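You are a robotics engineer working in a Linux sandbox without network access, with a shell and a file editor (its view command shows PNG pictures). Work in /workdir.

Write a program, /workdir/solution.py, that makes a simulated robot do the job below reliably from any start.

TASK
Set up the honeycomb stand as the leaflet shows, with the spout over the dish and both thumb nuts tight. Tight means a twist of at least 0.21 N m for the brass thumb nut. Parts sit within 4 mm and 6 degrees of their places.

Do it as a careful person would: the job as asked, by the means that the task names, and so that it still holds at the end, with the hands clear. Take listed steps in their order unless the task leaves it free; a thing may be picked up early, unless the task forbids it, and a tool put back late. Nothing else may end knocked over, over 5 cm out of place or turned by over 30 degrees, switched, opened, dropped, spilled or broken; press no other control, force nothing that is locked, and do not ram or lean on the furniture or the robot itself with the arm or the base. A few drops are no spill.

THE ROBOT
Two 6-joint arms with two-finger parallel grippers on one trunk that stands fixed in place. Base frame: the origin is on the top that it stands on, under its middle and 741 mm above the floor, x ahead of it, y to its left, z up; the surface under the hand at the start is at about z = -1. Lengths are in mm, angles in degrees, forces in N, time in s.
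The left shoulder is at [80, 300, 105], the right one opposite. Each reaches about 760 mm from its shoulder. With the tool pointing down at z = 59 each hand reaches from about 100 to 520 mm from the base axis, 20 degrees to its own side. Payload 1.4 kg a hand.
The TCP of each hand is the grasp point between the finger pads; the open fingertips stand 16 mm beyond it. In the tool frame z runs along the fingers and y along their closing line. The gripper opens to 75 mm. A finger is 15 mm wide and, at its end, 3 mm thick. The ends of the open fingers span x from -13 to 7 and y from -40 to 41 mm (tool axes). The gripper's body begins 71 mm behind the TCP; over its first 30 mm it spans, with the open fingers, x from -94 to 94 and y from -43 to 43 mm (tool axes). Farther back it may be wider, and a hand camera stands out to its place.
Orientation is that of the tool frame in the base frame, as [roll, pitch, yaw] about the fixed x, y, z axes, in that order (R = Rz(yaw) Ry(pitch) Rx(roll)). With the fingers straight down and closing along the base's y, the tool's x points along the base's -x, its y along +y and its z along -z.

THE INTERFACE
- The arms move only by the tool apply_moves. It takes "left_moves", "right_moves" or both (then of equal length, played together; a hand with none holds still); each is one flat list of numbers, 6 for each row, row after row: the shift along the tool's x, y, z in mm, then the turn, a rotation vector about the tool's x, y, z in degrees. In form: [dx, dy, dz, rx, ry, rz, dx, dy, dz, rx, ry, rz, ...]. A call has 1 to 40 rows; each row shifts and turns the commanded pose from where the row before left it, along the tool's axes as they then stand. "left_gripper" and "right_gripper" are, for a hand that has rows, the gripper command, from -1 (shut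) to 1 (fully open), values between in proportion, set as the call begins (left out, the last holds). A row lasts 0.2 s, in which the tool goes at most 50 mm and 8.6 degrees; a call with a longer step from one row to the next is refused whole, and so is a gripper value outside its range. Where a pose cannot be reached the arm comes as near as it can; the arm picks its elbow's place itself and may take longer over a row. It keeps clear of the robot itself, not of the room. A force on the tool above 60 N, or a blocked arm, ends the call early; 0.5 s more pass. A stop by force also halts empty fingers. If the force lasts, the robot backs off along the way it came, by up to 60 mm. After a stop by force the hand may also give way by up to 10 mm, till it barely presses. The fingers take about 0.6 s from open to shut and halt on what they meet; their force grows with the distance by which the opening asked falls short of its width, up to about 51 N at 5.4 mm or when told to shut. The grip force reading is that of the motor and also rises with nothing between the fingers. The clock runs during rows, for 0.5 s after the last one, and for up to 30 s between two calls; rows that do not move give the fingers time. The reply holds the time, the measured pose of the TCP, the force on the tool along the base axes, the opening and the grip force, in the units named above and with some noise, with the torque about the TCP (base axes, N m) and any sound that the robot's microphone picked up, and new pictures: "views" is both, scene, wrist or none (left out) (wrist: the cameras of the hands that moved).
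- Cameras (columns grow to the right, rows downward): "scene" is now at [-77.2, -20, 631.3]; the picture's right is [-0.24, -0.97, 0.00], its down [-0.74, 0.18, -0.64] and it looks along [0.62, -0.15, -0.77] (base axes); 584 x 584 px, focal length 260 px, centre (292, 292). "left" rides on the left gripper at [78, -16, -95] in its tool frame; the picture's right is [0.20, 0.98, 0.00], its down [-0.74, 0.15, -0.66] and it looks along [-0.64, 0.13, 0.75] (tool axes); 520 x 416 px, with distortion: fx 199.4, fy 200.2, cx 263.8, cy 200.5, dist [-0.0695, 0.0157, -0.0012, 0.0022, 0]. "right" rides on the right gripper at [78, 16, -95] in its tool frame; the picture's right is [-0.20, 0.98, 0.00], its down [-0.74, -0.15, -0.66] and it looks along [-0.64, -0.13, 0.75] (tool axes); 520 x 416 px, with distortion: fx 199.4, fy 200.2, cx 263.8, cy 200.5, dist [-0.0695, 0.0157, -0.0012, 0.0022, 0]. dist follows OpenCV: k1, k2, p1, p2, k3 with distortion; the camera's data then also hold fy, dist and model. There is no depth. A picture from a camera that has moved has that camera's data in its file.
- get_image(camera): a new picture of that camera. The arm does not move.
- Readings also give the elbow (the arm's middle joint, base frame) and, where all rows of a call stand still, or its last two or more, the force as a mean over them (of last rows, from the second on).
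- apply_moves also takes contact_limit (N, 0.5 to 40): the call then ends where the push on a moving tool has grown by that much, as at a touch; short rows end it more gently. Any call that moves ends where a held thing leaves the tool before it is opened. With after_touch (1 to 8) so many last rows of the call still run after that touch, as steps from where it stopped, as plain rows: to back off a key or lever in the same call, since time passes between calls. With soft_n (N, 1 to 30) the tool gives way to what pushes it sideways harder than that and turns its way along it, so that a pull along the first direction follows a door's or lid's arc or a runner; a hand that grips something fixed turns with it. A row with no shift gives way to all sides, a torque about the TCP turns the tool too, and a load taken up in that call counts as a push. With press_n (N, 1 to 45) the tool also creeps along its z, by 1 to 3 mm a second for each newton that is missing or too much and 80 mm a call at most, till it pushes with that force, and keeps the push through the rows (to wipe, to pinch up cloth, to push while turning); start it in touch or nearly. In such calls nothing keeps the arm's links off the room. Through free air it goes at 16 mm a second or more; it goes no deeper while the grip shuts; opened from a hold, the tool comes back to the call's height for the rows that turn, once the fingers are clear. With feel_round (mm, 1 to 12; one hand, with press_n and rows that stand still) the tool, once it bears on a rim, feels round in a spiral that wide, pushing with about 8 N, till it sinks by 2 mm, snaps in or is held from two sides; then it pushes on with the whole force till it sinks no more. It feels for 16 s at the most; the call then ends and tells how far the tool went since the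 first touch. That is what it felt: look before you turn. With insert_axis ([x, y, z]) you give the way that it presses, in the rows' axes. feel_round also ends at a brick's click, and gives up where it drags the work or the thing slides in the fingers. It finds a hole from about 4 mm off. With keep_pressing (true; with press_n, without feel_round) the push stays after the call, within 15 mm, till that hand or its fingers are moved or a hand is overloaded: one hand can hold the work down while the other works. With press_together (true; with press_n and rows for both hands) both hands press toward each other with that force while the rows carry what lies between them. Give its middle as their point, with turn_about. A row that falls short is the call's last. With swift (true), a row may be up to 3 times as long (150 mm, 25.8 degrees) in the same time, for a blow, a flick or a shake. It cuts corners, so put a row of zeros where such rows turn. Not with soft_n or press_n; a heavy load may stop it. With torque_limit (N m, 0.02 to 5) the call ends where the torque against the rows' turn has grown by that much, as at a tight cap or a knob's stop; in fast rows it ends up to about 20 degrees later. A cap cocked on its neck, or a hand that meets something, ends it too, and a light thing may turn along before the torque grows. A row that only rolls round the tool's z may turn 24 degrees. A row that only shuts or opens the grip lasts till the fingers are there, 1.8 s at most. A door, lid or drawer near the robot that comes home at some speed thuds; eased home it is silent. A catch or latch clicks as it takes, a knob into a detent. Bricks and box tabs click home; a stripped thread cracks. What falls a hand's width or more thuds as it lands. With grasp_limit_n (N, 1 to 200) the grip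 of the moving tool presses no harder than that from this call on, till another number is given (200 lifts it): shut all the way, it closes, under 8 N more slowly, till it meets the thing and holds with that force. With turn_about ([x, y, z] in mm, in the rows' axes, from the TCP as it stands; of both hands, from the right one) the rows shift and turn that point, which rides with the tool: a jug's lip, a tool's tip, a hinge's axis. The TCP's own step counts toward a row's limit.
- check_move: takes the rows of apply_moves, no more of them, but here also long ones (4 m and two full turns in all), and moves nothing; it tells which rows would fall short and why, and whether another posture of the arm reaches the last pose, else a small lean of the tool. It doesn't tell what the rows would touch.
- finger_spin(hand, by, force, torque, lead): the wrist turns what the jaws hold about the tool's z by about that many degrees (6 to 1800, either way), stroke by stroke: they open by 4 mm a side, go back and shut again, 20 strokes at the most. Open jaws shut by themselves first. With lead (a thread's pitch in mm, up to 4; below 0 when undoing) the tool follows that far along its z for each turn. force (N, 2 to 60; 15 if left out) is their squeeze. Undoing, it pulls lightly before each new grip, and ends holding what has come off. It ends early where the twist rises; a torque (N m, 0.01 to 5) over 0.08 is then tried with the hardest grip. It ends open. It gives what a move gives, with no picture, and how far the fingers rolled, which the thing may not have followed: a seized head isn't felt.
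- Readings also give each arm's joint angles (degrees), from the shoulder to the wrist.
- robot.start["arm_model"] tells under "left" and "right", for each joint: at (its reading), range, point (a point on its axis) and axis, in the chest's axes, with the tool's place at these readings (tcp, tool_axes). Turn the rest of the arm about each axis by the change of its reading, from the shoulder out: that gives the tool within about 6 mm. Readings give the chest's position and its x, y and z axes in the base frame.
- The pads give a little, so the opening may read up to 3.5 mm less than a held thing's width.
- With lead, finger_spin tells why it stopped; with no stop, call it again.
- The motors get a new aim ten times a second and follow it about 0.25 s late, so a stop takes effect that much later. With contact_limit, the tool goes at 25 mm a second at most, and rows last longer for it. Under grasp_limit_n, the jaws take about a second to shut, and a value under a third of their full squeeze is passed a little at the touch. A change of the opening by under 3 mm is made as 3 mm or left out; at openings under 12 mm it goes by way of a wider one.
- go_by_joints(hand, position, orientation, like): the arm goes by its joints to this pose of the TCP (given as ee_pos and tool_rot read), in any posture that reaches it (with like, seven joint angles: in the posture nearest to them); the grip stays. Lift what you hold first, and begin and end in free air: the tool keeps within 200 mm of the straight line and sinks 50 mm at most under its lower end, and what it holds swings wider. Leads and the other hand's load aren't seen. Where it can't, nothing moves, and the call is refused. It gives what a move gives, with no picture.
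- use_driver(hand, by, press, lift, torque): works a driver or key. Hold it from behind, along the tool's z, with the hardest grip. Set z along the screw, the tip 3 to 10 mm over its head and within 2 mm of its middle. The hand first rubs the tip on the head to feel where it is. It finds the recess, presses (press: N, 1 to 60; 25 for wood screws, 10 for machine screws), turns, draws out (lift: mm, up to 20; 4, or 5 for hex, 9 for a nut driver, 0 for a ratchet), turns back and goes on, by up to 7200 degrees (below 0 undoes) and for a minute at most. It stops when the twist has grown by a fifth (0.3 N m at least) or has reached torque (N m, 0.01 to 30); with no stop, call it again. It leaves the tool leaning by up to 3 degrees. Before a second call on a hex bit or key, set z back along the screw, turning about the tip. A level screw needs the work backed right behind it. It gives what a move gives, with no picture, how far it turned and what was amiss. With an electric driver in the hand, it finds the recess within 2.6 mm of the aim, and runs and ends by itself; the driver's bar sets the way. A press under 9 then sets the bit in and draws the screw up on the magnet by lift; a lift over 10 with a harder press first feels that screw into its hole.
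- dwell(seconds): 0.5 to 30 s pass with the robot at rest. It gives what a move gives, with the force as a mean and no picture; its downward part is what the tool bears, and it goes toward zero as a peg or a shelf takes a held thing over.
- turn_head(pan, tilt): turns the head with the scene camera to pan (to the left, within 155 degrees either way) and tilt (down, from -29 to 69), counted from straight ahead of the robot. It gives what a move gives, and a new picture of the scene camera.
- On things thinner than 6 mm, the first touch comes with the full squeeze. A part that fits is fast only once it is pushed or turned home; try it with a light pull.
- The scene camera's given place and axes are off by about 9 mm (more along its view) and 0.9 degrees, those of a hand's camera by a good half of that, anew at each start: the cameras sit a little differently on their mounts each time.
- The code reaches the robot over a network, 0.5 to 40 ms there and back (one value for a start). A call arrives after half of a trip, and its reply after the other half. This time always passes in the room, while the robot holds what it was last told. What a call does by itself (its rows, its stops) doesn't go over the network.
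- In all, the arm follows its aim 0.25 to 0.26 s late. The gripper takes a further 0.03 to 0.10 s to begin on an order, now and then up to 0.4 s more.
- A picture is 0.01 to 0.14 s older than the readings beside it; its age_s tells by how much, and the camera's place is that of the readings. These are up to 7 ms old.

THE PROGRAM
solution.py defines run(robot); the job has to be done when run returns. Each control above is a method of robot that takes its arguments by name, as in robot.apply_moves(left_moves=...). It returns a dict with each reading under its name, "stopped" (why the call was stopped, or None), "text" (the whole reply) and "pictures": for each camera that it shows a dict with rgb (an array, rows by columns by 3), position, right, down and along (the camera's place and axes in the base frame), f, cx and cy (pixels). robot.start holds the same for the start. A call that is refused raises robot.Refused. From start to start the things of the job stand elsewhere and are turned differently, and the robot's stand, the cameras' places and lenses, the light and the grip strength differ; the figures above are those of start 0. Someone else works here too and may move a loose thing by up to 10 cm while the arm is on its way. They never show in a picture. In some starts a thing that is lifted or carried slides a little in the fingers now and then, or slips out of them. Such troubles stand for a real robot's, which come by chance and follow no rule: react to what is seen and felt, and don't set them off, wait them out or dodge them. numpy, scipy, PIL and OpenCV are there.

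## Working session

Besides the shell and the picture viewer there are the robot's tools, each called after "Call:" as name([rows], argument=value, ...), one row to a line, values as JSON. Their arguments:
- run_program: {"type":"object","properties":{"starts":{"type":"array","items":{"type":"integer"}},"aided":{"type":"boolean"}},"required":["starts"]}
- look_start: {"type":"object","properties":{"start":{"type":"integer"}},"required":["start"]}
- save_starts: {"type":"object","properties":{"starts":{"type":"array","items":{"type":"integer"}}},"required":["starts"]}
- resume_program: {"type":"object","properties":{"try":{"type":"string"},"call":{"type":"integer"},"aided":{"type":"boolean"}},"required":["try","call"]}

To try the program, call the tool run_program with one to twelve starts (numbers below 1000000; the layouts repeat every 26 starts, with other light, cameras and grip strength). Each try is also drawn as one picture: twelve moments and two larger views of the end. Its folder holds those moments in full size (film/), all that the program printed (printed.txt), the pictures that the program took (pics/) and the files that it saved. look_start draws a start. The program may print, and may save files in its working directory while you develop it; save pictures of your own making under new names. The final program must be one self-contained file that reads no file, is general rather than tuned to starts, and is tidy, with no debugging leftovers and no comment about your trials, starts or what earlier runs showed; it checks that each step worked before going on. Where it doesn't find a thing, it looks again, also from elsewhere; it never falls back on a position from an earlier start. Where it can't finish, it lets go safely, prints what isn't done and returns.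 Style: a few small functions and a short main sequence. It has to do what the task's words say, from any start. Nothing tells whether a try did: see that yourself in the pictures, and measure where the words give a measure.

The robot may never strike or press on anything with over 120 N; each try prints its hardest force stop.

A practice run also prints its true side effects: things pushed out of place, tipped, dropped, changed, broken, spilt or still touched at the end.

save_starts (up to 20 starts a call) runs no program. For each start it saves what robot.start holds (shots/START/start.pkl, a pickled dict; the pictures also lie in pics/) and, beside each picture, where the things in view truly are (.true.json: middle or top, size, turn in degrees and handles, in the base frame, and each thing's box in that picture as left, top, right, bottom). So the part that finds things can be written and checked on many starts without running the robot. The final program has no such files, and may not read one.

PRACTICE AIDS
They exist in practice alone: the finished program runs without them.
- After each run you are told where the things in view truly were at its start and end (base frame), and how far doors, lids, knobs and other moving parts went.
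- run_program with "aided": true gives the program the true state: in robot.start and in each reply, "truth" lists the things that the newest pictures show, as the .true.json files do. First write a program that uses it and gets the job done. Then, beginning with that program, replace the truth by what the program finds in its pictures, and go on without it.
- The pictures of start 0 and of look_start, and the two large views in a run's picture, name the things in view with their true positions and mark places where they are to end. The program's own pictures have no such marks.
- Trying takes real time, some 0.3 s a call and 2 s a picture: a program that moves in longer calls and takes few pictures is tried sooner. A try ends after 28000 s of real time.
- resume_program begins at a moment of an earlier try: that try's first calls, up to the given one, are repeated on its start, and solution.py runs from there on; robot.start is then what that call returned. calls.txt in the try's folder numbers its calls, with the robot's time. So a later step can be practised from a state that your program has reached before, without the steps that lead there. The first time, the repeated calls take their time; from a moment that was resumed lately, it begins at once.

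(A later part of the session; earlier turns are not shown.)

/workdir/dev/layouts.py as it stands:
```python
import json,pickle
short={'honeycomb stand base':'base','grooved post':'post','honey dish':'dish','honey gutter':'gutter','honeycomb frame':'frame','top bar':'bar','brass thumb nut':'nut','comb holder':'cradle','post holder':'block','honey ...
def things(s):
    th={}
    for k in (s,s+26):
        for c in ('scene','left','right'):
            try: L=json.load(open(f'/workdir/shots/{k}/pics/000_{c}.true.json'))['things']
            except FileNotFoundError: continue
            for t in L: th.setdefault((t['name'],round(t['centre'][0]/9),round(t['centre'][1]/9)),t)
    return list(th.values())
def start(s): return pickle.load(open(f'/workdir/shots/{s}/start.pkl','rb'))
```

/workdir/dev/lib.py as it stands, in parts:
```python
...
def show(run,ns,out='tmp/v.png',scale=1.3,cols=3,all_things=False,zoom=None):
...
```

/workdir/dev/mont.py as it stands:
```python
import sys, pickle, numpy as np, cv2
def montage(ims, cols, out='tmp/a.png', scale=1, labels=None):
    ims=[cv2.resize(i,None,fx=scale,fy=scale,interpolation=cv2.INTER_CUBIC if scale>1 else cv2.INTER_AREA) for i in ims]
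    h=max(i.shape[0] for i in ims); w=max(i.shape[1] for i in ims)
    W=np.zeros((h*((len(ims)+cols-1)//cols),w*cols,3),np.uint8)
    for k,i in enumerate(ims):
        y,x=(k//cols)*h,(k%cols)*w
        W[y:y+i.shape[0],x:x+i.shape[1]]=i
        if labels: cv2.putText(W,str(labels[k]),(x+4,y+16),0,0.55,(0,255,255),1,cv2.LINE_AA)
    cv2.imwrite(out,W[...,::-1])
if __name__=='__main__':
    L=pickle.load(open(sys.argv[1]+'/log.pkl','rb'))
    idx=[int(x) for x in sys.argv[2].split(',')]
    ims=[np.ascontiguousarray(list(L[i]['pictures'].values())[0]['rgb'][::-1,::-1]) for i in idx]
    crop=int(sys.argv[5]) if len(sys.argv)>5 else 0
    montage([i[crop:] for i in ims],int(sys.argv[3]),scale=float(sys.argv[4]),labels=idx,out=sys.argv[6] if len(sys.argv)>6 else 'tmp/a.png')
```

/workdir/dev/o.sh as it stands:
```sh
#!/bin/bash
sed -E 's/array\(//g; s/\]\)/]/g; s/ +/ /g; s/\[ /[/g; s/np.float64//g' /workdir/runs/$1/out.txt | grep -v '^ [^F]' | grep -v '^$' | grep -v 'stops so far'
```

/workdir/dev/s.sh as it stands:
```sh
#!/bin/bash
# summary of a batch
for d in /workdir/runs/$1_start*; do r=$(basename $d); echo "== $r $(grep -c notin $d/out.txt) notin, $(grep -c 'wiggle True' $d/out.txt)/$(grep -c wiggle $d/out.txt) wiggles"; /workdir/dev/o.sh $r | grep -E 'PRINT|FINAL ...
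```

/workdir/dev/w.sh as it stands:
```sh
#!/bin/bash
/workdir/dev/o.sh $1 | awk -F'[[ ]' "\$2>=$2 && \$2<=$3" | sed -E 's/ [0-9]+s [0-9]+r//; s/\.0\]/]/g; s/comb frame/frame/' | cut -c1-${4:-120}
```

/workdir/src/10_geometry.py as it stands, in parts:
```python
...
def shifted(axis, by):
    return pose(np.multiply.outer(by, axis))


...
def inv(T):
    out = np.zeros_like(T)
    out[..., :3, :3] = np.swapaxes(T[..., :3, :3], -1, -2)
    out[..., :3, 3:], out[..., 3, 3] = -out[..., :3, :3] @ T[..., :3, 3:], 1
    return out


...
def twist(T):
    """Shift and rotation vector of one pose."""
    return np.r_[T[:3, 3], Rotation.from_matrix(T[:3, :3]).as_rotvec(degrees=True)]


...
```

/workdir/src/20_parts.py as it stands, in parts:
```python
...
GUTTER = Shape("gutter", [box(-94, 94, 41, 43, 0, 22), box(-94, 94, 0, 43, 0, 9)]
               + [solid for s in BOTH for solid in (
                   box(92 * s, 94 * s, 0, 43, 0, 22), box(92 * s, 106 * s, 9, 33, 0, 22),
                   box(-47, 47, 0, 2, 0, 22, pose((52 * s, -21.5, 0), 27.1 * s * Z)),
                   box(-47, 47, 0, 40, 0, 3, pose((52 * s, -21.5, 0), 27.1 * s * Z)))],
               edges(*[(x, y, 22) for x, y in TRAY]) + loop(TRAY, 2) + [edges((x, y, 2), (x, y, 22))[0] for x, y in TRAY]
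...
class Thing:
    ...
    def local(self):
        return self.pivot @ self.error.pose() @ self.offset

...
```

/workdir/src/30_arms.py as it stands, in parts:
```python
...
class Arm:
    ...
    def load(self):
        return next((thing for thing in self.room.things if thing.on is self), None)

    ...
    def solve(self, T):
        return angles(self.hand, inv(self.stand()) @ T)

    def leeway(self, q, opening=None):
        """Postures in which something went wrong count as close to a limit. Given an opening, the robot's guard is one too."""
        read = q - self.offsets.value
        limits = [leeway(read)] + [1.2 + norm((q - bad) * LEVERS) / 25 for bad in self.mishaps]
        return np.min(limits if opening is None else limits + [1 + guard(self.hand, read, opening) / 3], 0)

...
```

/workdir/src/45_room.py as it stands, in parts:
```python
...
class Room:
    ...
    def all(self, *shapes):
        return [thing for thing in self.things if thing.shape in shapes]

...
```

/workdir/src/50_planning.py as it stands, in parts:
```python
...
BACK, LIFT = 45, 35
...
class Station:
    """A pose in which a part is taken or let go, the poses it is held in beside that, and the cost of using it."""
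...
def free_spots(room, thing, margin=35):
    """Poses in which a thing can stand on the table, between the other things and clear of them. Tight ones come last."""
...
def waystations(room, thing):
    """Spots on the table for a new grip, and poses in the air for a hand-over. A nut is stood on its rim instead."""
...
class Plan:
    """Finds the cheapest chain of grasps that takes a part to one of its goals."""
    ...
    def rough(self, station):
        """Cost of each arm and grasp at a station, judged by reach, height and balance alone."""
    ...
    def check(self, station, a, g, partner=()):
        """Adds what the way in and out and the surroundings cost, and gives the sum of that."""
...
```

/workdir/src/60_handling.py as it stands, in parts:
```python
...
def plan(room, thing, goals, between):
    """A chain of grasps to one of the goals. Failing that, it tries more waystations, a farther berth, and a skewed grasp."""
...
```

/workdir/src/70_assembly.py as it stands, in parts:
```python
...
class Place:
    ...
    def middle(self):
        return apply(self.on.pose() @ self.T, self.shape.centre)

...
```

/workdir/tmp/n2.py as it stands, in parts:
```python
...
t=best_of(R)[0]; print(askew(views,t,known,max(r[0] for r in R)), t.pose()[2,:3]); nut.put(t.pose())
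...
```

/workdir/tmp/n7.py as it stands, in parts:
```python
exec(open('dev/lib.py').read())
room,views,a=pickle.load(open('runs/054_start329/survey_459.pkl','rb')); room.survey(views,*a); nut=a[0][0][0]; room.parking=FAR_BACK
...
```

Call:
run_program(starts=[337,338,339,340,341,342,343,344,345,346,347,348], aided=true)

```text
start 337: the program ran to its end; ended at 2495 s after 937 calls; force stops 0; side effects: hc nut0 is still touched; picture: runs/056_start337/film.png
truly, at the start (base frame, mm): honeycomb stand base middle [267.0, 146.0, 11.0], turned 175.0 degrees; grooved post middle [355.0, 312.0, 98.0], turned -97.0 degrees; grooved post middle [532.0, 443.0, 98.0], turned 2.0 degrees; honey dish middle [184.0, -86.0, 11.0], turned -125.0 degrees; honey gutter middle [440.0, -50.0, 5.0], turned -1.0 degrees; honeycomb frame middle [451.0, 437.0, 50.0], turned -86.0 degrees; top bar middle [453.0, -271.0, 0.0], turned -21.0 degrees; brass thumb nut middle [475.0, 188.0, 2.0], turned 128.0 degrees; brass thumb nut middle [245.0, -165.0, 2.0], turned -119.0 degrees; comb holder middle [451.0, 437.0, 5.0], turned -86.0 degrees; post holder middle [329.0, 470.0, 8.0], turned -90.0 degrees; honeycomb stand leaflet middle [681.0, 179.0, 126.0], turned -91.0 degrees
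truly, at the end (base frame, mm): honeycomb stand base middle [267.0, 146.0, 11.0], turned 175.0 degrees; grooved post middle [155.0, 127.0, 107.0], turned -6.0 degrees; grooved post middle [374.0, 108.0, 107.0], turned 174.0 degrees; honey dish middle [272.0, 187.0, 38.0], turned 77.0 degrees; honey gutter middle [266.0, 138.0, 79.0], turned 175.0 degrees; honeycomb frame middle [265.0, 117.0, 141.0], turned 175.0 degrees; top bar middle [264.0, 119.0, 199.0], turned 175.0 degrees; brass thumb nut middle [378.0, 108.0, 213.0], turned -25.0 degrees; brass thumb nut middle [152.0, 129.0, 213.0], turned -50.0 degrees; honeycomb stand leaflet middle [681.0, 179.0, 126.0], turned -91.0 degrees; comb holder middle [451.0, 437.0, 5.0], turned -86.0 degrees; post holder middle [329.0, 470.0, 8.0], turned -90.0 degrees

start 338: the program ran to its end; ended at 1819 s after 749 calls; force stops 0; side effects: none; picture: runs/056_start338/film.png
truly, at the start (base frame, mm): honeycomb stand base middle [355.0, -46.0, 16.0], turned -95.0 degrees; grooved post middle [194.0, -52.0, 103.0], turned 42.0 degrees; grooved post middle [498.0, 86.0, 103.0], turned 177.0 degrees; honey dish middle [206.0, -301.0, 16.0], turned 80.0 degrees; honey gutter middle [231.0, -492.0, 10.0], turned -60.0 degrees; honeycomb frame middle [435.0, 262.0, 55.0], turned -93.0 degrees; top bar middle [492.0, -390.0, 5.0], turned 136.0 degrees; brass thumb nut middle [502.0, -17.0, 7.0], turned 103.0 degrees; brass thumb nut middle [113.0, -100.0, 7.0], turned -180.0 degrees; comb holder middle [435.0, 262.0, 10.0], turned -93.0 degrees; post holder middle [272.0, 238.0, 13.0], turned -85.0 degrees; honeycomb stand leaflet middle [641.0, -6.0, 131.0], turned -84.0 degrees
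truly, at the end (base frame, mm): honeycomb stand base middle [358.0, -47.0, 16.0], turned -94.0 degrees; grooved post middle [379.0, -159.0, 112.0], turned 85.0 degrees; grooved post middle [395.0, 60.0, 112.0], turned -95.0 degrees; honey dish middle [318.0, -44.0, 43.0], turned -111.0 degrees; honey gutter middle [366.0, -48.0, 84.0], turned -94.0 degrees; honeycomb frame middle [387.0, -50.0, 145.0], turned 86.0 degrees; top bar middle [387.0, -49.0, 203.0], turned -94.0 degrees; brass thumb nut middle [379.0, -163.0, 217.0], turned 22.0 degrees; brass thumb nut middle [395.0, 64.0, 217.0], turned -99.0 degrees

start 339: the program ran to its end; ended at 1630 s after 662 calls; force stops 0; side effects: none; picture: runs/056_start339/film.png
truly, at the start (base frame, mm): honeycomb stand base middle [355.0, -239.0, 12.0], turned -85.0 degrees; grooved post middle [121.0, 6.0, 100.0], turned -154.0 degrees; grooved post middle [190.0, -175.0, 100.0], turned -99.0 degrees; honey dish middle [261.0, -511.0, 13.0], turned -178.0 degrees; honey gutter middle [506.0, -560.0, 6.0], turned -84.0 degrees; honeycomb frame middle [414.0, 82.0, 51.0], turned -74.0 degrees; top bar middle [387.0, -534.0, 1.0], turned -74.0 degrees; brass thumb nut middle [482.0, -178.0, 3.0], turned 24.0 degrees; brass thumb nut middle [189.0, -621.0, 3.0], turned 109.0 degrees; comb holder middle [414.0, 82.0, 6.0], turned -74.0 degrees; honeycomb stand leaflet middle [648.0, -292.0, 128.0], turned -83.0 degrees; post holder middle [282.0, 34.0, 9.0], turned -84.0 degrees
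truly, at the end (base frame, mm): honeycomb stand base middle [355.0, -239.0, 12.0], turned -85.0 degrees; grooved post middle [374.0, -127.0, 109.0], turned -86.0 degrees; grooved post middle [393.0, -346.0, 109.0], turned 94.0 degrees; honey dish middle [313.0, -242.0, 40.0], turned 54.0 degrees; honey gutter middle [362.0, -238.0, 81.0], turned -85.0 degrees; honeycomb frame middle [384.0, -236.0, 142.0], turned -85.0 degrees; top bar middle [383.0, -236.0, 200.0], turned -84.0 degrees; brass thumb nut middle [374.0, -123.0, 214.0], turned -74.0 degrees; brass thumb nut middle [393.0, -350.0, 214.0], turned 56.0 degrees

start 340: the program ran to its end; ended at 762 s after 247 calls; force stops 0; side effects: hc gutter is still touched; picture: runs/056_start340/film.png
truly, at the start (base frame, mm): honeycomb stand base middle [263.0, 57.0, 9.0], turned -91.0 degrees; grooved post middle [132.0, 361.0, 96.0], turned 80.0 degrees; grooved post middle [81.0, 124.0, 96.0], turned 64.0 degrees; honey dish middle [31.0, -125.0, 9.0], turned -134.0 degrees; honey gutter middle [492.0, -333.0, 3.0], turned 51.0 degrees; honeycomb frame middle [403.0, 386.0, 48.0], turned -94.0 degrees; top bar middle [224.0, -261.0, -2.0], turned -103.0 degrees; brass thumb nut middle [434.0, 72.0, 0.0], turned 28.0 degrees; brass thumb nut middle [438.0, -35.0, 0.0], turned -175.0 degrees; comb holder middle [403.0, 386.0, 3.0], turned -94.0 degrees; post holder middle [235.0, 352.0, 6.0], turned -89.0 degrees; honeycomb stand leaflet middle [579.0, 70.0, 124.0], turned -86.0 degrees
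truly, at the end (base frame, mm): honeycomb stand base middle [263.0, 57.0, 9.0], turned -91.0 degrees; grooved post middle [294.0, 166.0, 105.0], turned -92.0 degrees; grooved post middle [290.0, -53.0, 105.0], turned 88.0 degrees; honey dish middle [223.0, 59.0, 36.0], turned -1.0 degrees; honey gutter middle [-336.0, -723.0, 209.0], turned -131.0 degrees; honeycomb frame middle [403.0, 386.0, 48.0], turned -94.0 degrees; top bar middle [224.0, -261.0, -2.0], turned -103.0 degrees; brass thumb nut middle [434.0, 72.0, 0.0], turned 28.0 degrees; brass thumb nut middle [438.0, -35.0, 0.0], turned -175.0 degrees

start 341: the program ran to its end; ended at 1837 s after 764 calls; force stops 0; side effects: none; picture: runs/056_start341/film.png
truly, at the start (base frame, mm): honeycomb stand base middle [307.0, -211.0, 13.0], turned -100.0 degrees; grooved post middle [151.0, 37.0, 100.0], turned 2.0 degrees; grooved post middle [119.0, -25.0, 100.0], turned 2.0 degrees; honey dish middle [222.0, -515.0, 13.0], turned 128.0 degrees; honey gutter middle [440.0, -524.0, 7.0], turned -104.0 degrees; honeycomb frame middle [412.0, 122.0, 52.0], turned -101.0 degrees; top bar middle [317.0, -606.0, 2.0], turned -96.0 degrees; brass thumb nut middle [166.0, -93.0, 4.0], turned 161.0 degrees; brass thumb nut middle [300.0, -419.0, 4.0], turned 140.0 degrees; comb holder middle [412.0, 122.0, 7.0], turned -101.0 degrees; post holder middle [291.0, 96.0, 10.0], turned -90.0 degrees; honeycomb stand leaflet middle [628.0, -156.0, 128.0], turned -89.0 degrees
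truly, at the end (base frame, mm): honeycomb stand base middle [307.0, -211.0, 13.0], turned -100.0 degrees; grooved post middle [355.0, -108.0, 109.0], turned -100.0 degrees; grooved post middle [317.0, -324.0, 109.0], turned 80.0 degrees; honey dish middle [267.0, -203.0, 40.0], turned -157.0 degrees; honey gutter middle [314.0, -212.0, 81.0], turned -100.0 degrees; honeycomb frame middle [336.0, -217.0, 142.0], turned -100.0 degrees; top bar middle [335.0, -215.0, 200.0], turned 80.0 degrees; brass thumb nut middle [355.0, -105.0, 214.0], turned 138.0 degrees; brass thumb nut middle [316.0, -328.0, 214.0], turned 42.0 degrees

start 342: the program ran to its end; ended at 2046 s after 791 calls; force stops 0; side effects: none; picture: runs/056_start342/film.png
truly, at the start (base frame, mm): honeycomb stand base middle [310.0, 244.0, 12.0], turned 169.0 degrees; grooved post middle [142.0, 604.0, 100.0], turned -105.0 degrees; grooved post middle [105.0, 482.0, 100.0], turned -16.0 degrees; honey dish middle [39.0, 106.0, 13.0], turned -122.0 degrees; honey gutter middle [508.0, -142.0, 6.0], turned 71.0 degrees; honeycomb frame middle [435.0, 516.0, 51.0], turned -83.0 degrees; top bar middle [246.0, -117.0, 1.0], turned 50.0 degrees; brass thumb nut middle [200.0, 65.0, 3.0], turned -47.0 degrees; brass thumb nut middle [338.0, 51.0, 3.0], turned -172.0 degrees; honeycomb stand leaflet middle [605.0, 253.0, 128.0], turned -95.0 degrees; comb holder middle [435.0, 516.0, 6.0], turned -83.0 degrees; post holder middle [282.0, 512.0, 9.0], turned -93.0 degrees
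truly, at the end (base frame, mm): honeycomb stand base middle [310.0, 244.0, 12.0], turned 169.0 degrees; grooved post middle [412.0, 195.0, 109.0], turned 168.0 degrees; grooved post middle [196.0, 238.0, 109.0], turned -12.0 degrees; honey dish middle [319.0, 285.0, 40.0], turned -116.0 degrees; honey gutter middle [308.0, 237.0, 81.0], turned 169.0 degrees; honeycomb frame middle [303.0, 217.0, 143.0], turned 168.0 degrees; top bar middle [304.0, 218.0, 201.0], turned 169.0 degrees; brass thumb nut middle [193.0, 240.0, 215.0], turned -44.0 degrees; brass thumb nut middle [415.0, 195.0, 215.0], turned -174.0 degrees; post holder middle [282.0, 512.0, 9.0], turned -93.0 degrees; comb holder middle [434.0, 515.0, 6.0], turned -83.0 degrees

start 343: the program ran to its end; ended at 1988 s after 804 calls; force stops 0; side effects: none; picture: runs/056_start343/film.png
truly, at the start (base frame, mm): honeycomb stand base middle [319.0, -240.0, 15.0], turned 13.0 degrees; grooved post middle [92.0, -31.0, 103.0], turned -72.0 degrees; grooved post middle [206.0, 24.0, 103.0], turned 140.0 degrees; honey dish middle [187.0, -638.0, 15.0], turned -50.0 degrees; honey gutter middle [422.0, -507.0, 9.0], turned -100.0 degrees; honeycomb frame middle [454.0, 8.0, 54.0], turned -102.0 degrees; top bar middle [318.0, -594.0, 4.0], turned -91.0 degrees; brass thumb nut middle [191.0, -482.0, 6.0], turned 127.0 degrees; post holder middle [316.0, 104.0, 12.0], turned -96.0 degrees; honeycomb stand leaflet middle [630.0, -222.0, 131.0], turned -96.0 degrees; comb holder middle [454.0, 8.0, 9.0], turned -102.0 degrees
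truly, at the end (base frame, mm): honeycomb stand base middle [319.0, -240.0, 15.0], turned 13.0 degrees; grooved post middle [206.0, -236.0, 112.0], turned 12.0 degrees; grooved post middle [420.0, -187.0, 112.0], turned -168.0 degrees; honey gutter middle [318.0, -232.0, 84.0], turned 13.0 degrees; honeycomb frame middle [313.0, -211.0, 145.0], turned -167.0 degrees; top bar middle [312.0, -212.0, 203.0], turned 13.0 degrees; brass thumb nut middle [202.0, -237.0, 217.0], turned 111.0 degrees; brass thumb nut middle [423.0, -186.0, 217.0], turned 161.0 degrees

start 344: the program ran to its end; ended at 1878 s after 759 calls; force stops 0; side effects: none; picture: runs/056_start344/film.png
truly, at the start (base frame, mm): honeycomb stand base middle [367.0, 262.0, 8.0], turned -97.0 degrees; grooved post middle [369.0, 529.0, 95.0], turned 44.0 degrees; grooved post middle [281.0, 662.0, 95.0], turned -79.0 degrees; honey dish middle [207.0, -104.0, 8.0], turned -93.0 degrees; honey gutter middle [500.0, -158.0, 2.0], turned 103.0 degrees; honeycomb frame middle [498.0, 550.0, 47.0], turned -91.0 degrees; top bar middle [199.0, 47.0, -3.0], turned -180.0 degrees; brass thumb nut middle [233.0, 239.0, -1.0], turned -115.0 degrees; brass thumb nut middle [360.0, -231.0, -1.0], turned 132.0 degrees; honeycomb stand leaflet middle [642.0, 196.0, 123.0], turned -91.0 degrees; comb holder middle [498.0, 550.0, 2.0], turned -91.0 degrees; post holder middle [254.0, 571.0, 5.0], turned -91.0 degrees
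truly, at the end (base frame, mm): honeycomb stand base middle [367.0, 262.0, 8.0], turned -97.0 degrees; grooved post middle [382.0, 149.0, 104.0], turned 82.0 degrees; grooved post middle [410.0, 367.0, 104.0], turned -98.0 degrees; honey dish middle [326.0, 266.0, 35.0], turned 134.0 degrees; honey gutter middle [375.0, 261.0, 77.0], turned -97.0 degrees; honeycomb frame middle [395.0, 257.0, 138.0], turned 83.0 degrees; top bar middle [394.0, 259.0, 196.0], turned -97.0 degrees; brass thumb nut middle [381.0, 145.0, 210.0], turned -77.0 degrees; brass thumb nut middle [411.0, 371.0, 210.0], turned 155.0 degrees; post holder middle [254.0, 571.0, 5.0], turned -91.0 degrees; comb holder middle [496.0, 550.0, 2.0], turned -91.0 degrees

start 345: the program ran to its end; ended at 2237 s after 919 calls; force stops 0; side effects: none; picture: runs/056_start345/film.png
truly, at the start (base frame, mm): honeycomb stand base middle [320.0, 96.0, 8.0], turned -96.0 degrees; grooved post middle [381.0, 329.0, 96.0], turned 29.0 degrees; grooved post middle [176.0, 181.0, 96.0], turned 136.0 degrees; honey dish middle [232.0, -162.0, 8.0], turned 71.0 degrees; honey gutter middle [491.0, -327.0, 2.0], turned -85.0 degrees; honeycomb frame middle [471.0, 409.0, 47.0], turned -97.0 degrees; top bar middle [328.0, -202.0, -3.0], turned 72.0 degrees; brass thumb nut middle [483.0, 83.0, -1.0], turned 39.0 degrees; brass thumb nut middle [446.0, -174.0, -1.0], turned -166.0 degrees; post holder middle [317.0, 373.0, 5.0], turned 85.0 degrees; comb holder middle [471.0, 409.0, 2.0], turned -97.0 degrees; honeycomb stand leaflet middle [632.0, 60.0, 124.0], turned -94.0 degrees
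truly, at the end (base frame, mm): honeycomb stand base middle [320.0, 96.0, 8.0], turned -96.0 degrees; grooved post middle [360.0, 203.0, 105.0], turned -96.0 degrees; grooved post middle [339.0, -15.0, 105.0], turned 84.0 degrees; honey dish middle [280.0, 101.0, 35.0], turned 45.0 degrees; honey gutter middle [328.0, 95.0, 77.0], turned -95.0 degrees; honeycomb frame middle [349.0, 93.0, 138.0], turned 84.0 degrees; top bar middle [349.0, 94.0, 196.0], turned 85.0 degrees; brass thumb nut middle [338.0, -19.0, 210.0], turned 34.0 degrees; brass thumb nut middle [360.0, 207.0, 210.0], turned -161.0 degrees; post holder middle [317.0, 373.0, 5.0], turned 85.0 degrees

start 346: the program ran to its end; ended at 2326 s after 890 calls; force stops 0; side effects: none; picture: runs/056_start346/film.png
truly, at the start (base frame, mm): honeycomb stand base middle [294.0, 35.0, 8.0], turned 10.0 degrees; grooved post middle [193.0, 445.0, 95.0], turned 124.0 degrees; grooved post middle [468.0, 310.0, 95.0], turned -169.0 degrees; honey dish middle [212.0, -231.0, 8.0], turned 88.0 degrees; honey gutter middle [425.0, -267.0, 2.0], turned -95.0 degrees; honeycomb frame middle [355.0, 269.0, 47.0], turned -75.0 degrees; top bar middle [317.0, -207.0, -3.0], turned -81.0 degrees; brass thumb nut middle [170.0, -144.0, -1.0], turned -77.0 degrees; brass thumb nut middle [527.0, -344.0, -1.0], turned 111.0 degrees; comb holder middle [355.0, 269.0, 2.0], turned -75.0 degrees; post holder middle [224.0, 317.0, 5.0], turned -85.0 degrees; honeycomb stand leaflet middle [584.0, 38.0, 124.0], turned -86.0 degrees
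truly, at the end (base frame, mm): honeycomb stand base middle [294.0, 35.0, 8.0], turned 10.0 degrees; grooved post middle [180.0, 44.0, 104.0], turned 9.0 degrees; grooved post middle [397.0, 83.0, 104.0], turned -171.0 degrees; honey dish middle [300.0, -6.0, 36.0], turned 86.0 degrees; honey gutter middle [292.0, 43.0, 77.0], turned 10.0 degrees; top bar middle [287.0, 65.0, 196.0], turned -170.0 degrees; brass thumb nut middle [176.0, 44.0, 210.0], turned -92.0 degrees; brass thumb nut middle [401.0, 83.0, 210.0], turned -101.0 degrees

start 347: the program ran to its end; ended at 1895 s after 782 calls; force stops 0; side effects: none; picture: runs/056_start347/film.png
truly, at the start (base frame, mm): honeycomb stand base middle [368.0, 36.0, 17.0], turned -97.0 degrees; grooved post middle [182.0, 78.0, 104.0], turned 56.0 degrees; grooved post middle [408.0, 451.0, 104.0], turned -83.0 degrees; honey dish middle [142.0, -21.0, 17.0], turned 176.0 degrees; honey gutter middle [462.0, -250.0, 11.0], turned 86.0 degrees; honeycomb frame middle [513.0, 302.0, 56.0], turned -96.0 degrees; top bar middle [185.0, -251.0, 6.0], turned 98.0 degrees; brass thumb nut middle [377.0, -198.0, 8.0], turned 130.0 degrees; brass thumb nut middle [232.0, 134.0, 8.0], turned -122.0 degrees; post holder middle [353.0, 330.0, 14.0], turned 83.0 degrees; comb holder middle [513.0, 302.0, 11.0], turned -96.0 degrees; honeycomb stand leaflet middle [659.0, 1.0, 132.0], turned -97.0 degrees
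truly, at the end (base frame, mm): honeycomb stand base middle [368.0, 36.0, 17.0], turned -97.0 degrees; grooved post middle [384.0, -76.0, 113.0], turned 82.0 degrees; grooved post middle [410.0, 141.0, 113.0], turned -98.0 degrees; honey dish middle [329.0, 41.0, 44.0], turned 167.0 degrees; honey gutter middle [376.0, 35.0, 85.0], turned -97.0 degrees; honeycomb frame middle [397.0, 32.0, 146.0], turned -97.0 degrees; top bar middle [396.0, 33.0, 204.0], turned -97.0 degrees; brass thumb nut middle [384.0, -80.0, 218.0], turned 17.0 degrees; brass thumb nut middle [411.0, 145.0, 218.0], turned -65.0 degrees

start 348: the program ran to its end; ended at 1901 s after 752 calls; force stops 0; side effects: none; picture: runs/056_start348/film.png
truly, at the start (base frame, mm): honeycomb stand base middle [257.0, 110.0, 12.0], turned 5.0 degrees; grooved post middle [273.0, 520.0, 99.0], turned -52.0 degrees; grooved post middle [448.0, 180.0, 99.0], turned 23.0 degrees; honey dish middle [220.0, -210.0, 12.0], turned -170.0 degrees; honey gutter middle [557.0, -210.0, 6.0], turned -152.0 degrees; honeycomb frame middle [435.0, 373.0, 51.0], turned -75.0 degrees; top bar middle [372.0, -229.0, 1.0], turned -87.0 degrees; brass thumb nut middle [372.0, -49.0, 3.0], turned -8.0 degrees; brass thumb nut middle [238.0, -49.0, 3.0], turned 161.0 degrees; comb holder middle [435.0, 373.0, 6.0], turned -75.0 degrees; post holder middle [266.0, 395.0, 35.0], turned -85.0 degrees; honeycomb stand leaflet middle [641.0, 115.0, 127.0], turned -83.0 degrees
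truly, at the end (base frame, mm): honeycomb stand base middle [257.0, 110.0, 12.0], turned 5.0 degrees; grooved post middle [145.0, 130.0, 108.0], turned 4.0 degrees; grooved post middle [365.0, 147.0, 108.0], turned -176.0 degrees; honey dish middle [260.0, 70.0, 39.0], turned 46.0 degrees; honey gutter middle [257.0, 118.0, 80.0], turned 5.0 degrees; honeycomb frame middle [256.0, 139.0, 141.0], turned 5.0 degrees; top bar middle [254.0, 139.0, 199.0], turned -175.0 degrees; brass thumb nut middle [369.0, 148.0, 213.0], turned -51.0 degrees; brass thumb nut middle [141.0, 130.0, 213.0], turned 65.0 degrees; post holder middle [266.0, 395.0, 35.0], turned -85.0 degrees
```

```bash
cd /workdir && dev/s.sh 056 200
```

```text
== 056_start337 1 notin, 3/4 wiggles
[351 941s] PRINT thumb nut: the thumb nut is not where it was
[404 1092s] found thumb nut [185.8 -179.3 8] up1
[522 1378s] PRINT thumb nut: injected
[599 1540s] PRINT thumb nut: tight at 0.41 N m
[618 1582s] PRINT thumb nut: stopped in row 4 (left hand): the held thing left the tool
[671 1732s] found thumb nut [447.1 250.8 12.9] up-0
[675 1771s] PRINT thumb nut: the thumb nut is not where it was
[728 1922s] found thumb nut [446.8 250.3 12.9] up-0
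[732 1959s] PRINT thumb nut: the thumb nut is not where it was
[785 2110s] found thumb nut [447.1 250.2 12.9] up-0
[937 2495s] PRINT thumb nut: tight at 0.35 N m
KeyError: 'enough'
== 056_start338 1 notin, 1/2 wiggles
[462 1202s] PRINT thumb nut: injected
[498 1291s] PRINT thumb nut: stopped in row 1 (right hand): the held thing left the tool
[557 1409s] PRINT thumb nut: tight at 0.39 N m
[740 1793s] PRINT thumb nut: tight at 0.38 N m
[749 1819s] FINAL dish [-0.2 -40.1 44]y-17t0 | post [110.3 28.8 113]y179t0 [-109.3 29.4 113]y-1t0 | tter [0.4 8.1 85]y0t0 | rame [1 29.1 146]y-180t0 | bar [-0 29.1 204]y0t0 | nut [114.3 29 218]y116t0 
== 056_start339 0 notin, 2/2 wiggles
[474 1208s] PRINT thumb nut: tight at 0.41 N m
[654 1607s] PRINT thumb nut: tight at 0.42 N m
[662 1630s] FINAL dish [-0.7 -42.1 45]y139t0 | post [-109.9 28.7 114]y-1t0 [109.9 28.5 114]y179t0 | tter [-0.4 7.1 86]y0t0 | rame [-0.5 29.2 147]y0t0 | bar [-0.5 28.2 205]y1t180 | nut [-113.9 29 219]y
== 056_start340 3 notin, 0/3 wiggles
[244 730s] PRINT gutter: no way to grasp it and bring it there
[245 741s] PRINT gutter: no way to grasp it and bring it there
[247 762s] PRINT gutter: no way to grasp it and bring it there
[247 762s] PRINT gutter: no way to grasp it and bring it there
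[247 762s] PRINT gutter: no way to grasp it and bring it there
KeyError: 'enough'
== 056_start341 3 notin, 3/6 wiggles
[177 510s] PRINT post: it slid in the fingers
[507 1282s] PRINT thumb nut: injected
[579 1424s] PRINT thumb nut: tight at 0.38 N m
[754 1812s] PRINT thumb nut: tight at 0.43 N m
[764 1837s] FINAL dish [-0.9 -40.8 44]y-57t0 | post [-109.8 29.4 113]y0t0 [109.5 29.5 113]y-180t0 | tter [-0.2 7.1 85]y0t0 | rame [0.9 29.6 146]y0t0 | bar [-0.9 28.3 204]y-180t0 | nut [-112.7 28.9 218
== 056_start342 1 notin, 0/0 wiggles
[177 548s] PRINT gutter: the gutter is not where it was
[229 694s] found gutter [564.6 -115.8 11] up1
[475 1261s] PRINT thumb nut: injected
[525 1378s] PRINT thumb nut: tight at 0.42 N m
[584 1535s] found base [309.3 248.2 17.3] up1
[732 1878s] PRINT thumb nut: tight at 0.41 N m
[787 2027s] found base [309.4 248.4 17.4] up1
[791 2046s] FINAL dish [-1 -42 45]y75t0 | post [-109.5 28.6 114]y-1t0 [110.8 27.6 114]y179t0 | tter [0.6 7.3 86]y0t0 | rame [1.7 27.8 148]y-1t0 | bar [0.9 26.7 206]y0t0 | nut [114.1 26.3 220]y147t0 [-
== 056_start343 4 notin, 0/4 wiggles
[277 701s] PRINT top bar: the top bar is not where it was
[329 843s] found top bar [395.8 -611.9 6] up1
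[484 1219s] PRINT thumb nut: injected
[536 1318s] PRINT thumb nut: tight at 0.37 N m
[591 1466s] found base [319.4 -244 16.3] up1
[741 1812s] PRINT thumb nut: tight at 0.38 N m
[800 1970s] found base [319.5 -243.7 16.3] up1
[804 1988s] FINAL dish [1 -40.2 44]y12t0 | post [-109.2 29.3 114]y-1t0 [110.3 28.9 114]y179t0 | tter [0.8 8 86]y0t0 | rame [0.7 29.6 147]y-180t0 | bar [-0.5 28.9 205]y0t0 | nut [-113.3 29.2 219]y98t0 
== 056_start344 0 notin, 2/2 wiggles
[521 1311s] PRINT thumb nut: tight at 0.35 N m
[576 1462s] found base [371.7 261.2 16.6] up1
[751 1853s] PRINT thumb nut: tight at 0.41 N m
[759 1878s] FINAL dish [1 -41.2 44]y-129t0 | post [110.3 28.7 113]y179t0 [-109.5 29.9 113]y-1t0 | tter [0 8.1 86]y0t0 | rame [1.6 28.4 147]y-180t0 | bar [-0.3 27.2 205]y0t0 | nut [114.4 28.2 219]y20t0
== 056_start345 0 notin, 3/3 wiggles
[167 474s] PRINT post: out of reach
[236 667s] PRINT gutter: stopped in row 7 (right hand): the held thing left the tool
[289 814s] found gutter [484.9 -318.7 11] up1
[341 938s] PRINT comb frame: the comb frame is not where it was
[393 1082s] found comb frame [476.3 404.8 56] up1
[621 1599s] PRINT thumb nut: injected
[701 1750s] PRINT thumb nut: tight at 0.45 N m
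[912 2216s] PRINT thumb nut: tight at 0.40 N m
[919 2237s] FINAL dish [-0.8 -40.3 44]y141t0 | post [-110.6 28.6 114]y0t0 [108.4 30.5 114]y-180t0 | tter [0.2 8.1 86]y1t0 | rame [-0 29.2 147]y-180t0 | bar [-1 29.1 205]y-179t0 | nut [112.5 29.9 219]y
== 056_start346 0 notin, 4/4 wiggles
[59 206s] PRINT dish: the dish is not where it was
[111 351s] found dish [262.8 -199.9 17.1] up1
[275 772s] PRINT comb frame: stopped in row 6 (left hand): the held thing left the tool
[328 920s] found comb frame [356.6 266.4 55.9] up1
[564 1506s] PRINT thumb nut: tight at 0.42 N m
[619 1657s] found base [295.3 33.4 16.1] up1
[634 1695s] PRINT thumb nut: stopped in row 8 (right hand): the held thing left the tool
[687 1842s] found thumb nut [450.9 -364.6 8] up-1
[883 2304s] PRINT thumb nut: tight at 0.46 N m
[890 2326s] FINAL dish [-1.2 -41.4 45]y76t2 | post [-110.7 28.7 113]y-1t0 [109.8 29.4 113]y179t0 | tter [-0.6 8.2 86]y0t0 | rame [-0.9 29.6 147]y-180t0 | bar [-1.7 30.8 205]y-180t0 | nut [-114.6 29.4 
== 056_start347 0 notin, 1/1 wiggles
[59 209s] PRINT dish: the dish is not where it was
[112 359s] found dish [108.3 51.2 17] up1
[523 1340s] PRINT thumb nut: injected
[593 1478s] PRINT thumb nut: tight at 0.41 N m
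[774 1870s] PRINT thumb nut: tight at 0.43 N m
[782 1894s] FINAL dish [-0.2 -39.3 44]y-96t0 | post [109.2 29.5 113]y179t0 [-109.3 28.9 113]y-1t0 | tter [0 8.1 85]y0t0 | rame [0.4 29.3 146]y0t0 | bar [-0.4 28.2 204]y0t0 | nut [113.2 30 218]y114t0 [
== 056_start348 0 notin, 0/0 wiggles
[526 1361s] PRINT thumb nut: tight at 0.42 N m
[692 1727s] PRINT thumb nut: tight at 0.38 N m
[748 1881s] found base [255.6 107.4 16.4] up1
[752 1901s] FINAL dish [-0.5 -40.1 44]y41t0 | post [-109.8 29.7 113]y-1t0 [110.8 27.4 113]y179t0 | tter [0.7 8 85]y0t0 | rame [1.5 29 146]y0t0 | bar [-0.5 29.2 204]y-180t180 | nut [114.9 28.1 218]y-56
```

```bash
cd /workdir && dev/w.sh 056_start340 150 260 170; grep -h INJECT runs/056*/out.txt | tr '\n' ' '; ls runs/056_start340/ck_*; dev/w.sh 056_start337 670 800 120
```

```text
[159] conf post 1 [1.1] [2.6 -0.5 3.1] 1.8
[159] took left 21.6 [0.9 1.6 54.6]
[165] conf post 2 [1.2] [-1.8 -0.2 -0] 2.2
[175] conf post 1 [1.5] [-4.6 -0.1 -1] 0.3
[175] took right 21.2 [-0.1 -13.8 125.3]
[188] conf base 4 [1.3] [-3.8 3.2 -0] 0.4
[188] conf post 4 [1] [5.4 -0.0 1.2] 0.6
[193] settled [0.0 -0.1 23.5] [-112.5 27.0 137]y-1t0 [109.5 28.9 113]y179t0
[196] wiggle False [-2.4 -1.0 17.7] [-113.5 26.0 132]y-1t1 [109.5 28.9 113]y179t0
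[196] notin [-2.4 -1.0 17.7] [-113.5 26.0 132]y-1t1 [109.5 28.9 113]y179t0 
[198] conf base 2 [1.4] [0.8 -0.4 0] 0.4
[198] conf post 2 [1] [-0.6 0.0 -0.1] 0.2
[201] settled [-0.3 0.0 22.8] [-112.5 29.0 135]y-1t0 [109.5 28.9 113]y179t0
[204] wiggle False [-5.9 1.0 18.2] [-114.6 31.0 131]y-1t1 [109.5 28.9 113]y179t0
[204] notin [-5.9 1.0 18.2] [-114.6 31.0 131]y-1t1 [109.5 28.9 113]y179t0 
[206] conf base 2 [1.4] [-0.2 0.4 0] 0.1
[206] conf post 2 [1] [-0.2 -0.0 0] 0.1
[209] settled [-0.3 -1.4 23] [-111.5 28.1 135]y-1t0 [109.5 28.9 113]y179t0
[212] wiggle False [-4.6 -2.8 18.8] [-114.5 26.0 131]y-1t1 [109.5 28.9 113]y179t0
[212] notin [-4.6 -2.8 18.8] [-114.5 26.0 131]y-1t1 [109.5 28.9 113]y179t0 
[220] conf base 4 [1.2] [1.4 -0.5 -0] 0.1
[220] conf post 4 [1.1] [0.2 -0.0 -0.2] 0.2
[225] settled [0.8 1.9 21] [-110.6 31.1 132]y-1t0 [109.5 28.9 113]y179t0
[229] conf base 2 [1.3] [-0.0 -0.8 -0] 0.1
[229] conf post 2 [1.1] [0.1 0.0 0.2] 0.4
[229] IN [0.4 0.4 2.2] [-110.5 29.1 113]y-1t1 [109.5 28.9 113]y179t0 
[233] insp 2 1.2 [1.7 -0.6 2.1 0.4 0.1 -1.5] [-109.5 29.1 113]y-1t0 [109.5 28.9 113]y179t0
[233] checkpoint gutter
[237] conf gutter 1 [1.3] [-3.0 -0.1 -0] 0.4
[244] conf gutter 1 [1.2] [-1.9 -0.7 1.8] 2.1
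[244] took right 2.0 [-0.7 42.3 32.3]
[244] PRINT gutter: no way to grasp it and bring it there
[245] checkpoint gutter
[245] PRINT gutter: no way to grasp it and bring it there
[247] checkpoint gutter
[247] PRINT gutter: no way to grasp it and bring it there
[247] checkpoint gutter
[247] PRINT gutter: no way to grasp it and bring it there
[247] checkpoint gutter
[247] PRINT gutter: no way to grasp it and bring it there
[247] Traceback (most recent call last):
[522 1378s 1966r] INJECT 26.8 [462 1202s 1780r] INJECT 34.8 [507 1282s 1942r] INJECT 26.6 [475 1261s 1726r] INJECT 26.0 [484 1219s 1668r] INJECT 26.9 [621 1599s 2165r] INJECT 27.0 [523 1340s 1891r] INJECT 25.4 runs/056_start340/ck_124.pkl
runs/056_start340/ck_233.pkl
runs/056_start340/ck_245.pkl
runs/056_start340/ck_247.pkl
runs/056_start340/ck_55.pkl
runs/056_start340/ck_86.pkl
[671] found thumb nut [447.1 250.8 12.9] up-0
[671] checkpoint thumb nut
[675] conf thumb nut 1 [0.5] [0.0 0.0 0] 0.0
[675] PRINT thumb nut: the thumb nut is not where it was
[728] found thumb nut [446.8 250.3 12.9] up-0
[728] checkpoint thumb nut
[732] conf thumb nut 1 [0.4] [0.0 0.0 0] 0.0
[732] PRINT thumb nut: the thumb nut is not where it was
[785] found thumb nut [447.1 250.2 12.9] up-0
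[785] checkpoint thumb nut
[789] conf thumb nut 1 [0.6] [-1.5 1.1 0] 0.2
[796] conf thumb nut 1 [0.8] [-0.6 0.1 3.1] 1.1
[796] took left 26.5 [0.0 -12.7 13.6]
```

```bash
cd /workdir && cat > tmp/g1.py <<'E'
exec(open('dev/lib.py').read())
d=pickle.load(open('runs/056_start340/ck_245.pkl','rb')); room=d['room']; place=d['left'][0]; thing=place.thing; arm=thing.on; a=room.arms.index(arm)
print(arm.hand,arm.opening,twist(inv(thing.local())),inv(thing.local())[:3,:3],arm.mishaps,room.parking)
goals=list(place.goals())
for name,S in (('goal',goals),('way',waystations(room,thing)),('drop',[Station("table", shifted(Z, drop) @ T, LIFT, drop / 2) for T, drop in zip(free_spots(room, thing), 15 * (0, 0, 8, 20))])):
    P=Plan(room,thing,goals,[])
    for kind in {s.kind for s in S}:
        L=[s for s in S if s.kind==kind]; r=np.array([P.rough(s)[a,-1] for s in L])
        sp=np.array([arm.leeway(arm.solve(s.T@P.G[-1])) for s in L])
        for s in L:
            if P.costs[s][a,-1]<np.inf: P.check(s,a,[len(P.G)-1])
        print(name,kind,len(L),(sp>1.5).sum(),np.isfinite(r).sum(),np.isfinite([P.costs[s][a,-1] for s in L]).sum(), np.sort([P.costs[s][a,-1] for s in L])[:4])
d=pickle.load(open('runs/056_start340/ck_233.pkl','rb')); room=d['room']; place=d['left'][0]; thing=room.all(GUTTER)[0]
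for k in range(3):
    ch=plan(room,thing,list(place.goals()),waystations(room,thing)); print([(s.kind,s.T[:3,3].round(),a.hand,G[:3,3].round(),G[:3,2].round(1)) for s,a,G,w in ch],room.parking[0])
show('056_start337',[675,732,789,796],zoom=(lambda r,t:t[0].middle(),90,4),cols=4)
E
python tmp/g1.py
```

```text
right 2.0 [  -0.68   42.28   32.32    0.64 -171.69   -1.74] [[-0.99 -0.01 -0.14]
 [-0.01  1.    0.02]
 [ 0.14  0.02 -0.99]] [array([  6.65,  42.65, -23.8 ,  79.04,  -6.91, -44.29])] [130.  45. -64.  60.   0.   0.]
goal goal 5 0 0 0 [inf inf inf inf]
way air 250 18 18 13 [0.41 0.61 0.65 0.68]
[('start', array([ 494., -344.,    0.]), 'right', array([ 2., 42., 29.]), array([-0.2,  0. , -1. ])), ('air', array([447., -18., 393.]), 'left', array([ 14., -40.,  18.]), array([ 0.8,  0.4, -0.5])), ('goal', array([274.,  52.,  74.]), 'left', array([ 14., -40.,  18.]), array([ 0.8,  0.4, -0.5]))] 65.0
[('start', array([ 494., -344.,    0.]), 'right', array([ 2., 42., 29.]), array([-0.2,  0. , -1. ])), ('air', array([423., -20., 348.]), 'left', array([ 14., -40.,  18.]), array([ 0.8,  0.4, -0.5])), ('goal', array([274.,  52.,  74.]), 'left', array([ 14., -40.,  18.]), array([ 0.8,  0.4, -0.5]))] 65.0
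[('start', array([ 494., -344.,    0.]), 'right', array([-38.,  42.,  29.]), array([ 0.3,  0. , -0.9])), ('air', array([256., -32., 193.]), 'left', array([ 15., -39.,  20.]), array([ 0.7,  0.3, -0.6])), ('goal', array([274.,  52.,  74.]), 'left', array([ 15., -39.,  20.]), array([ 0.7,  0.3, -0.6]))] 65.0
```

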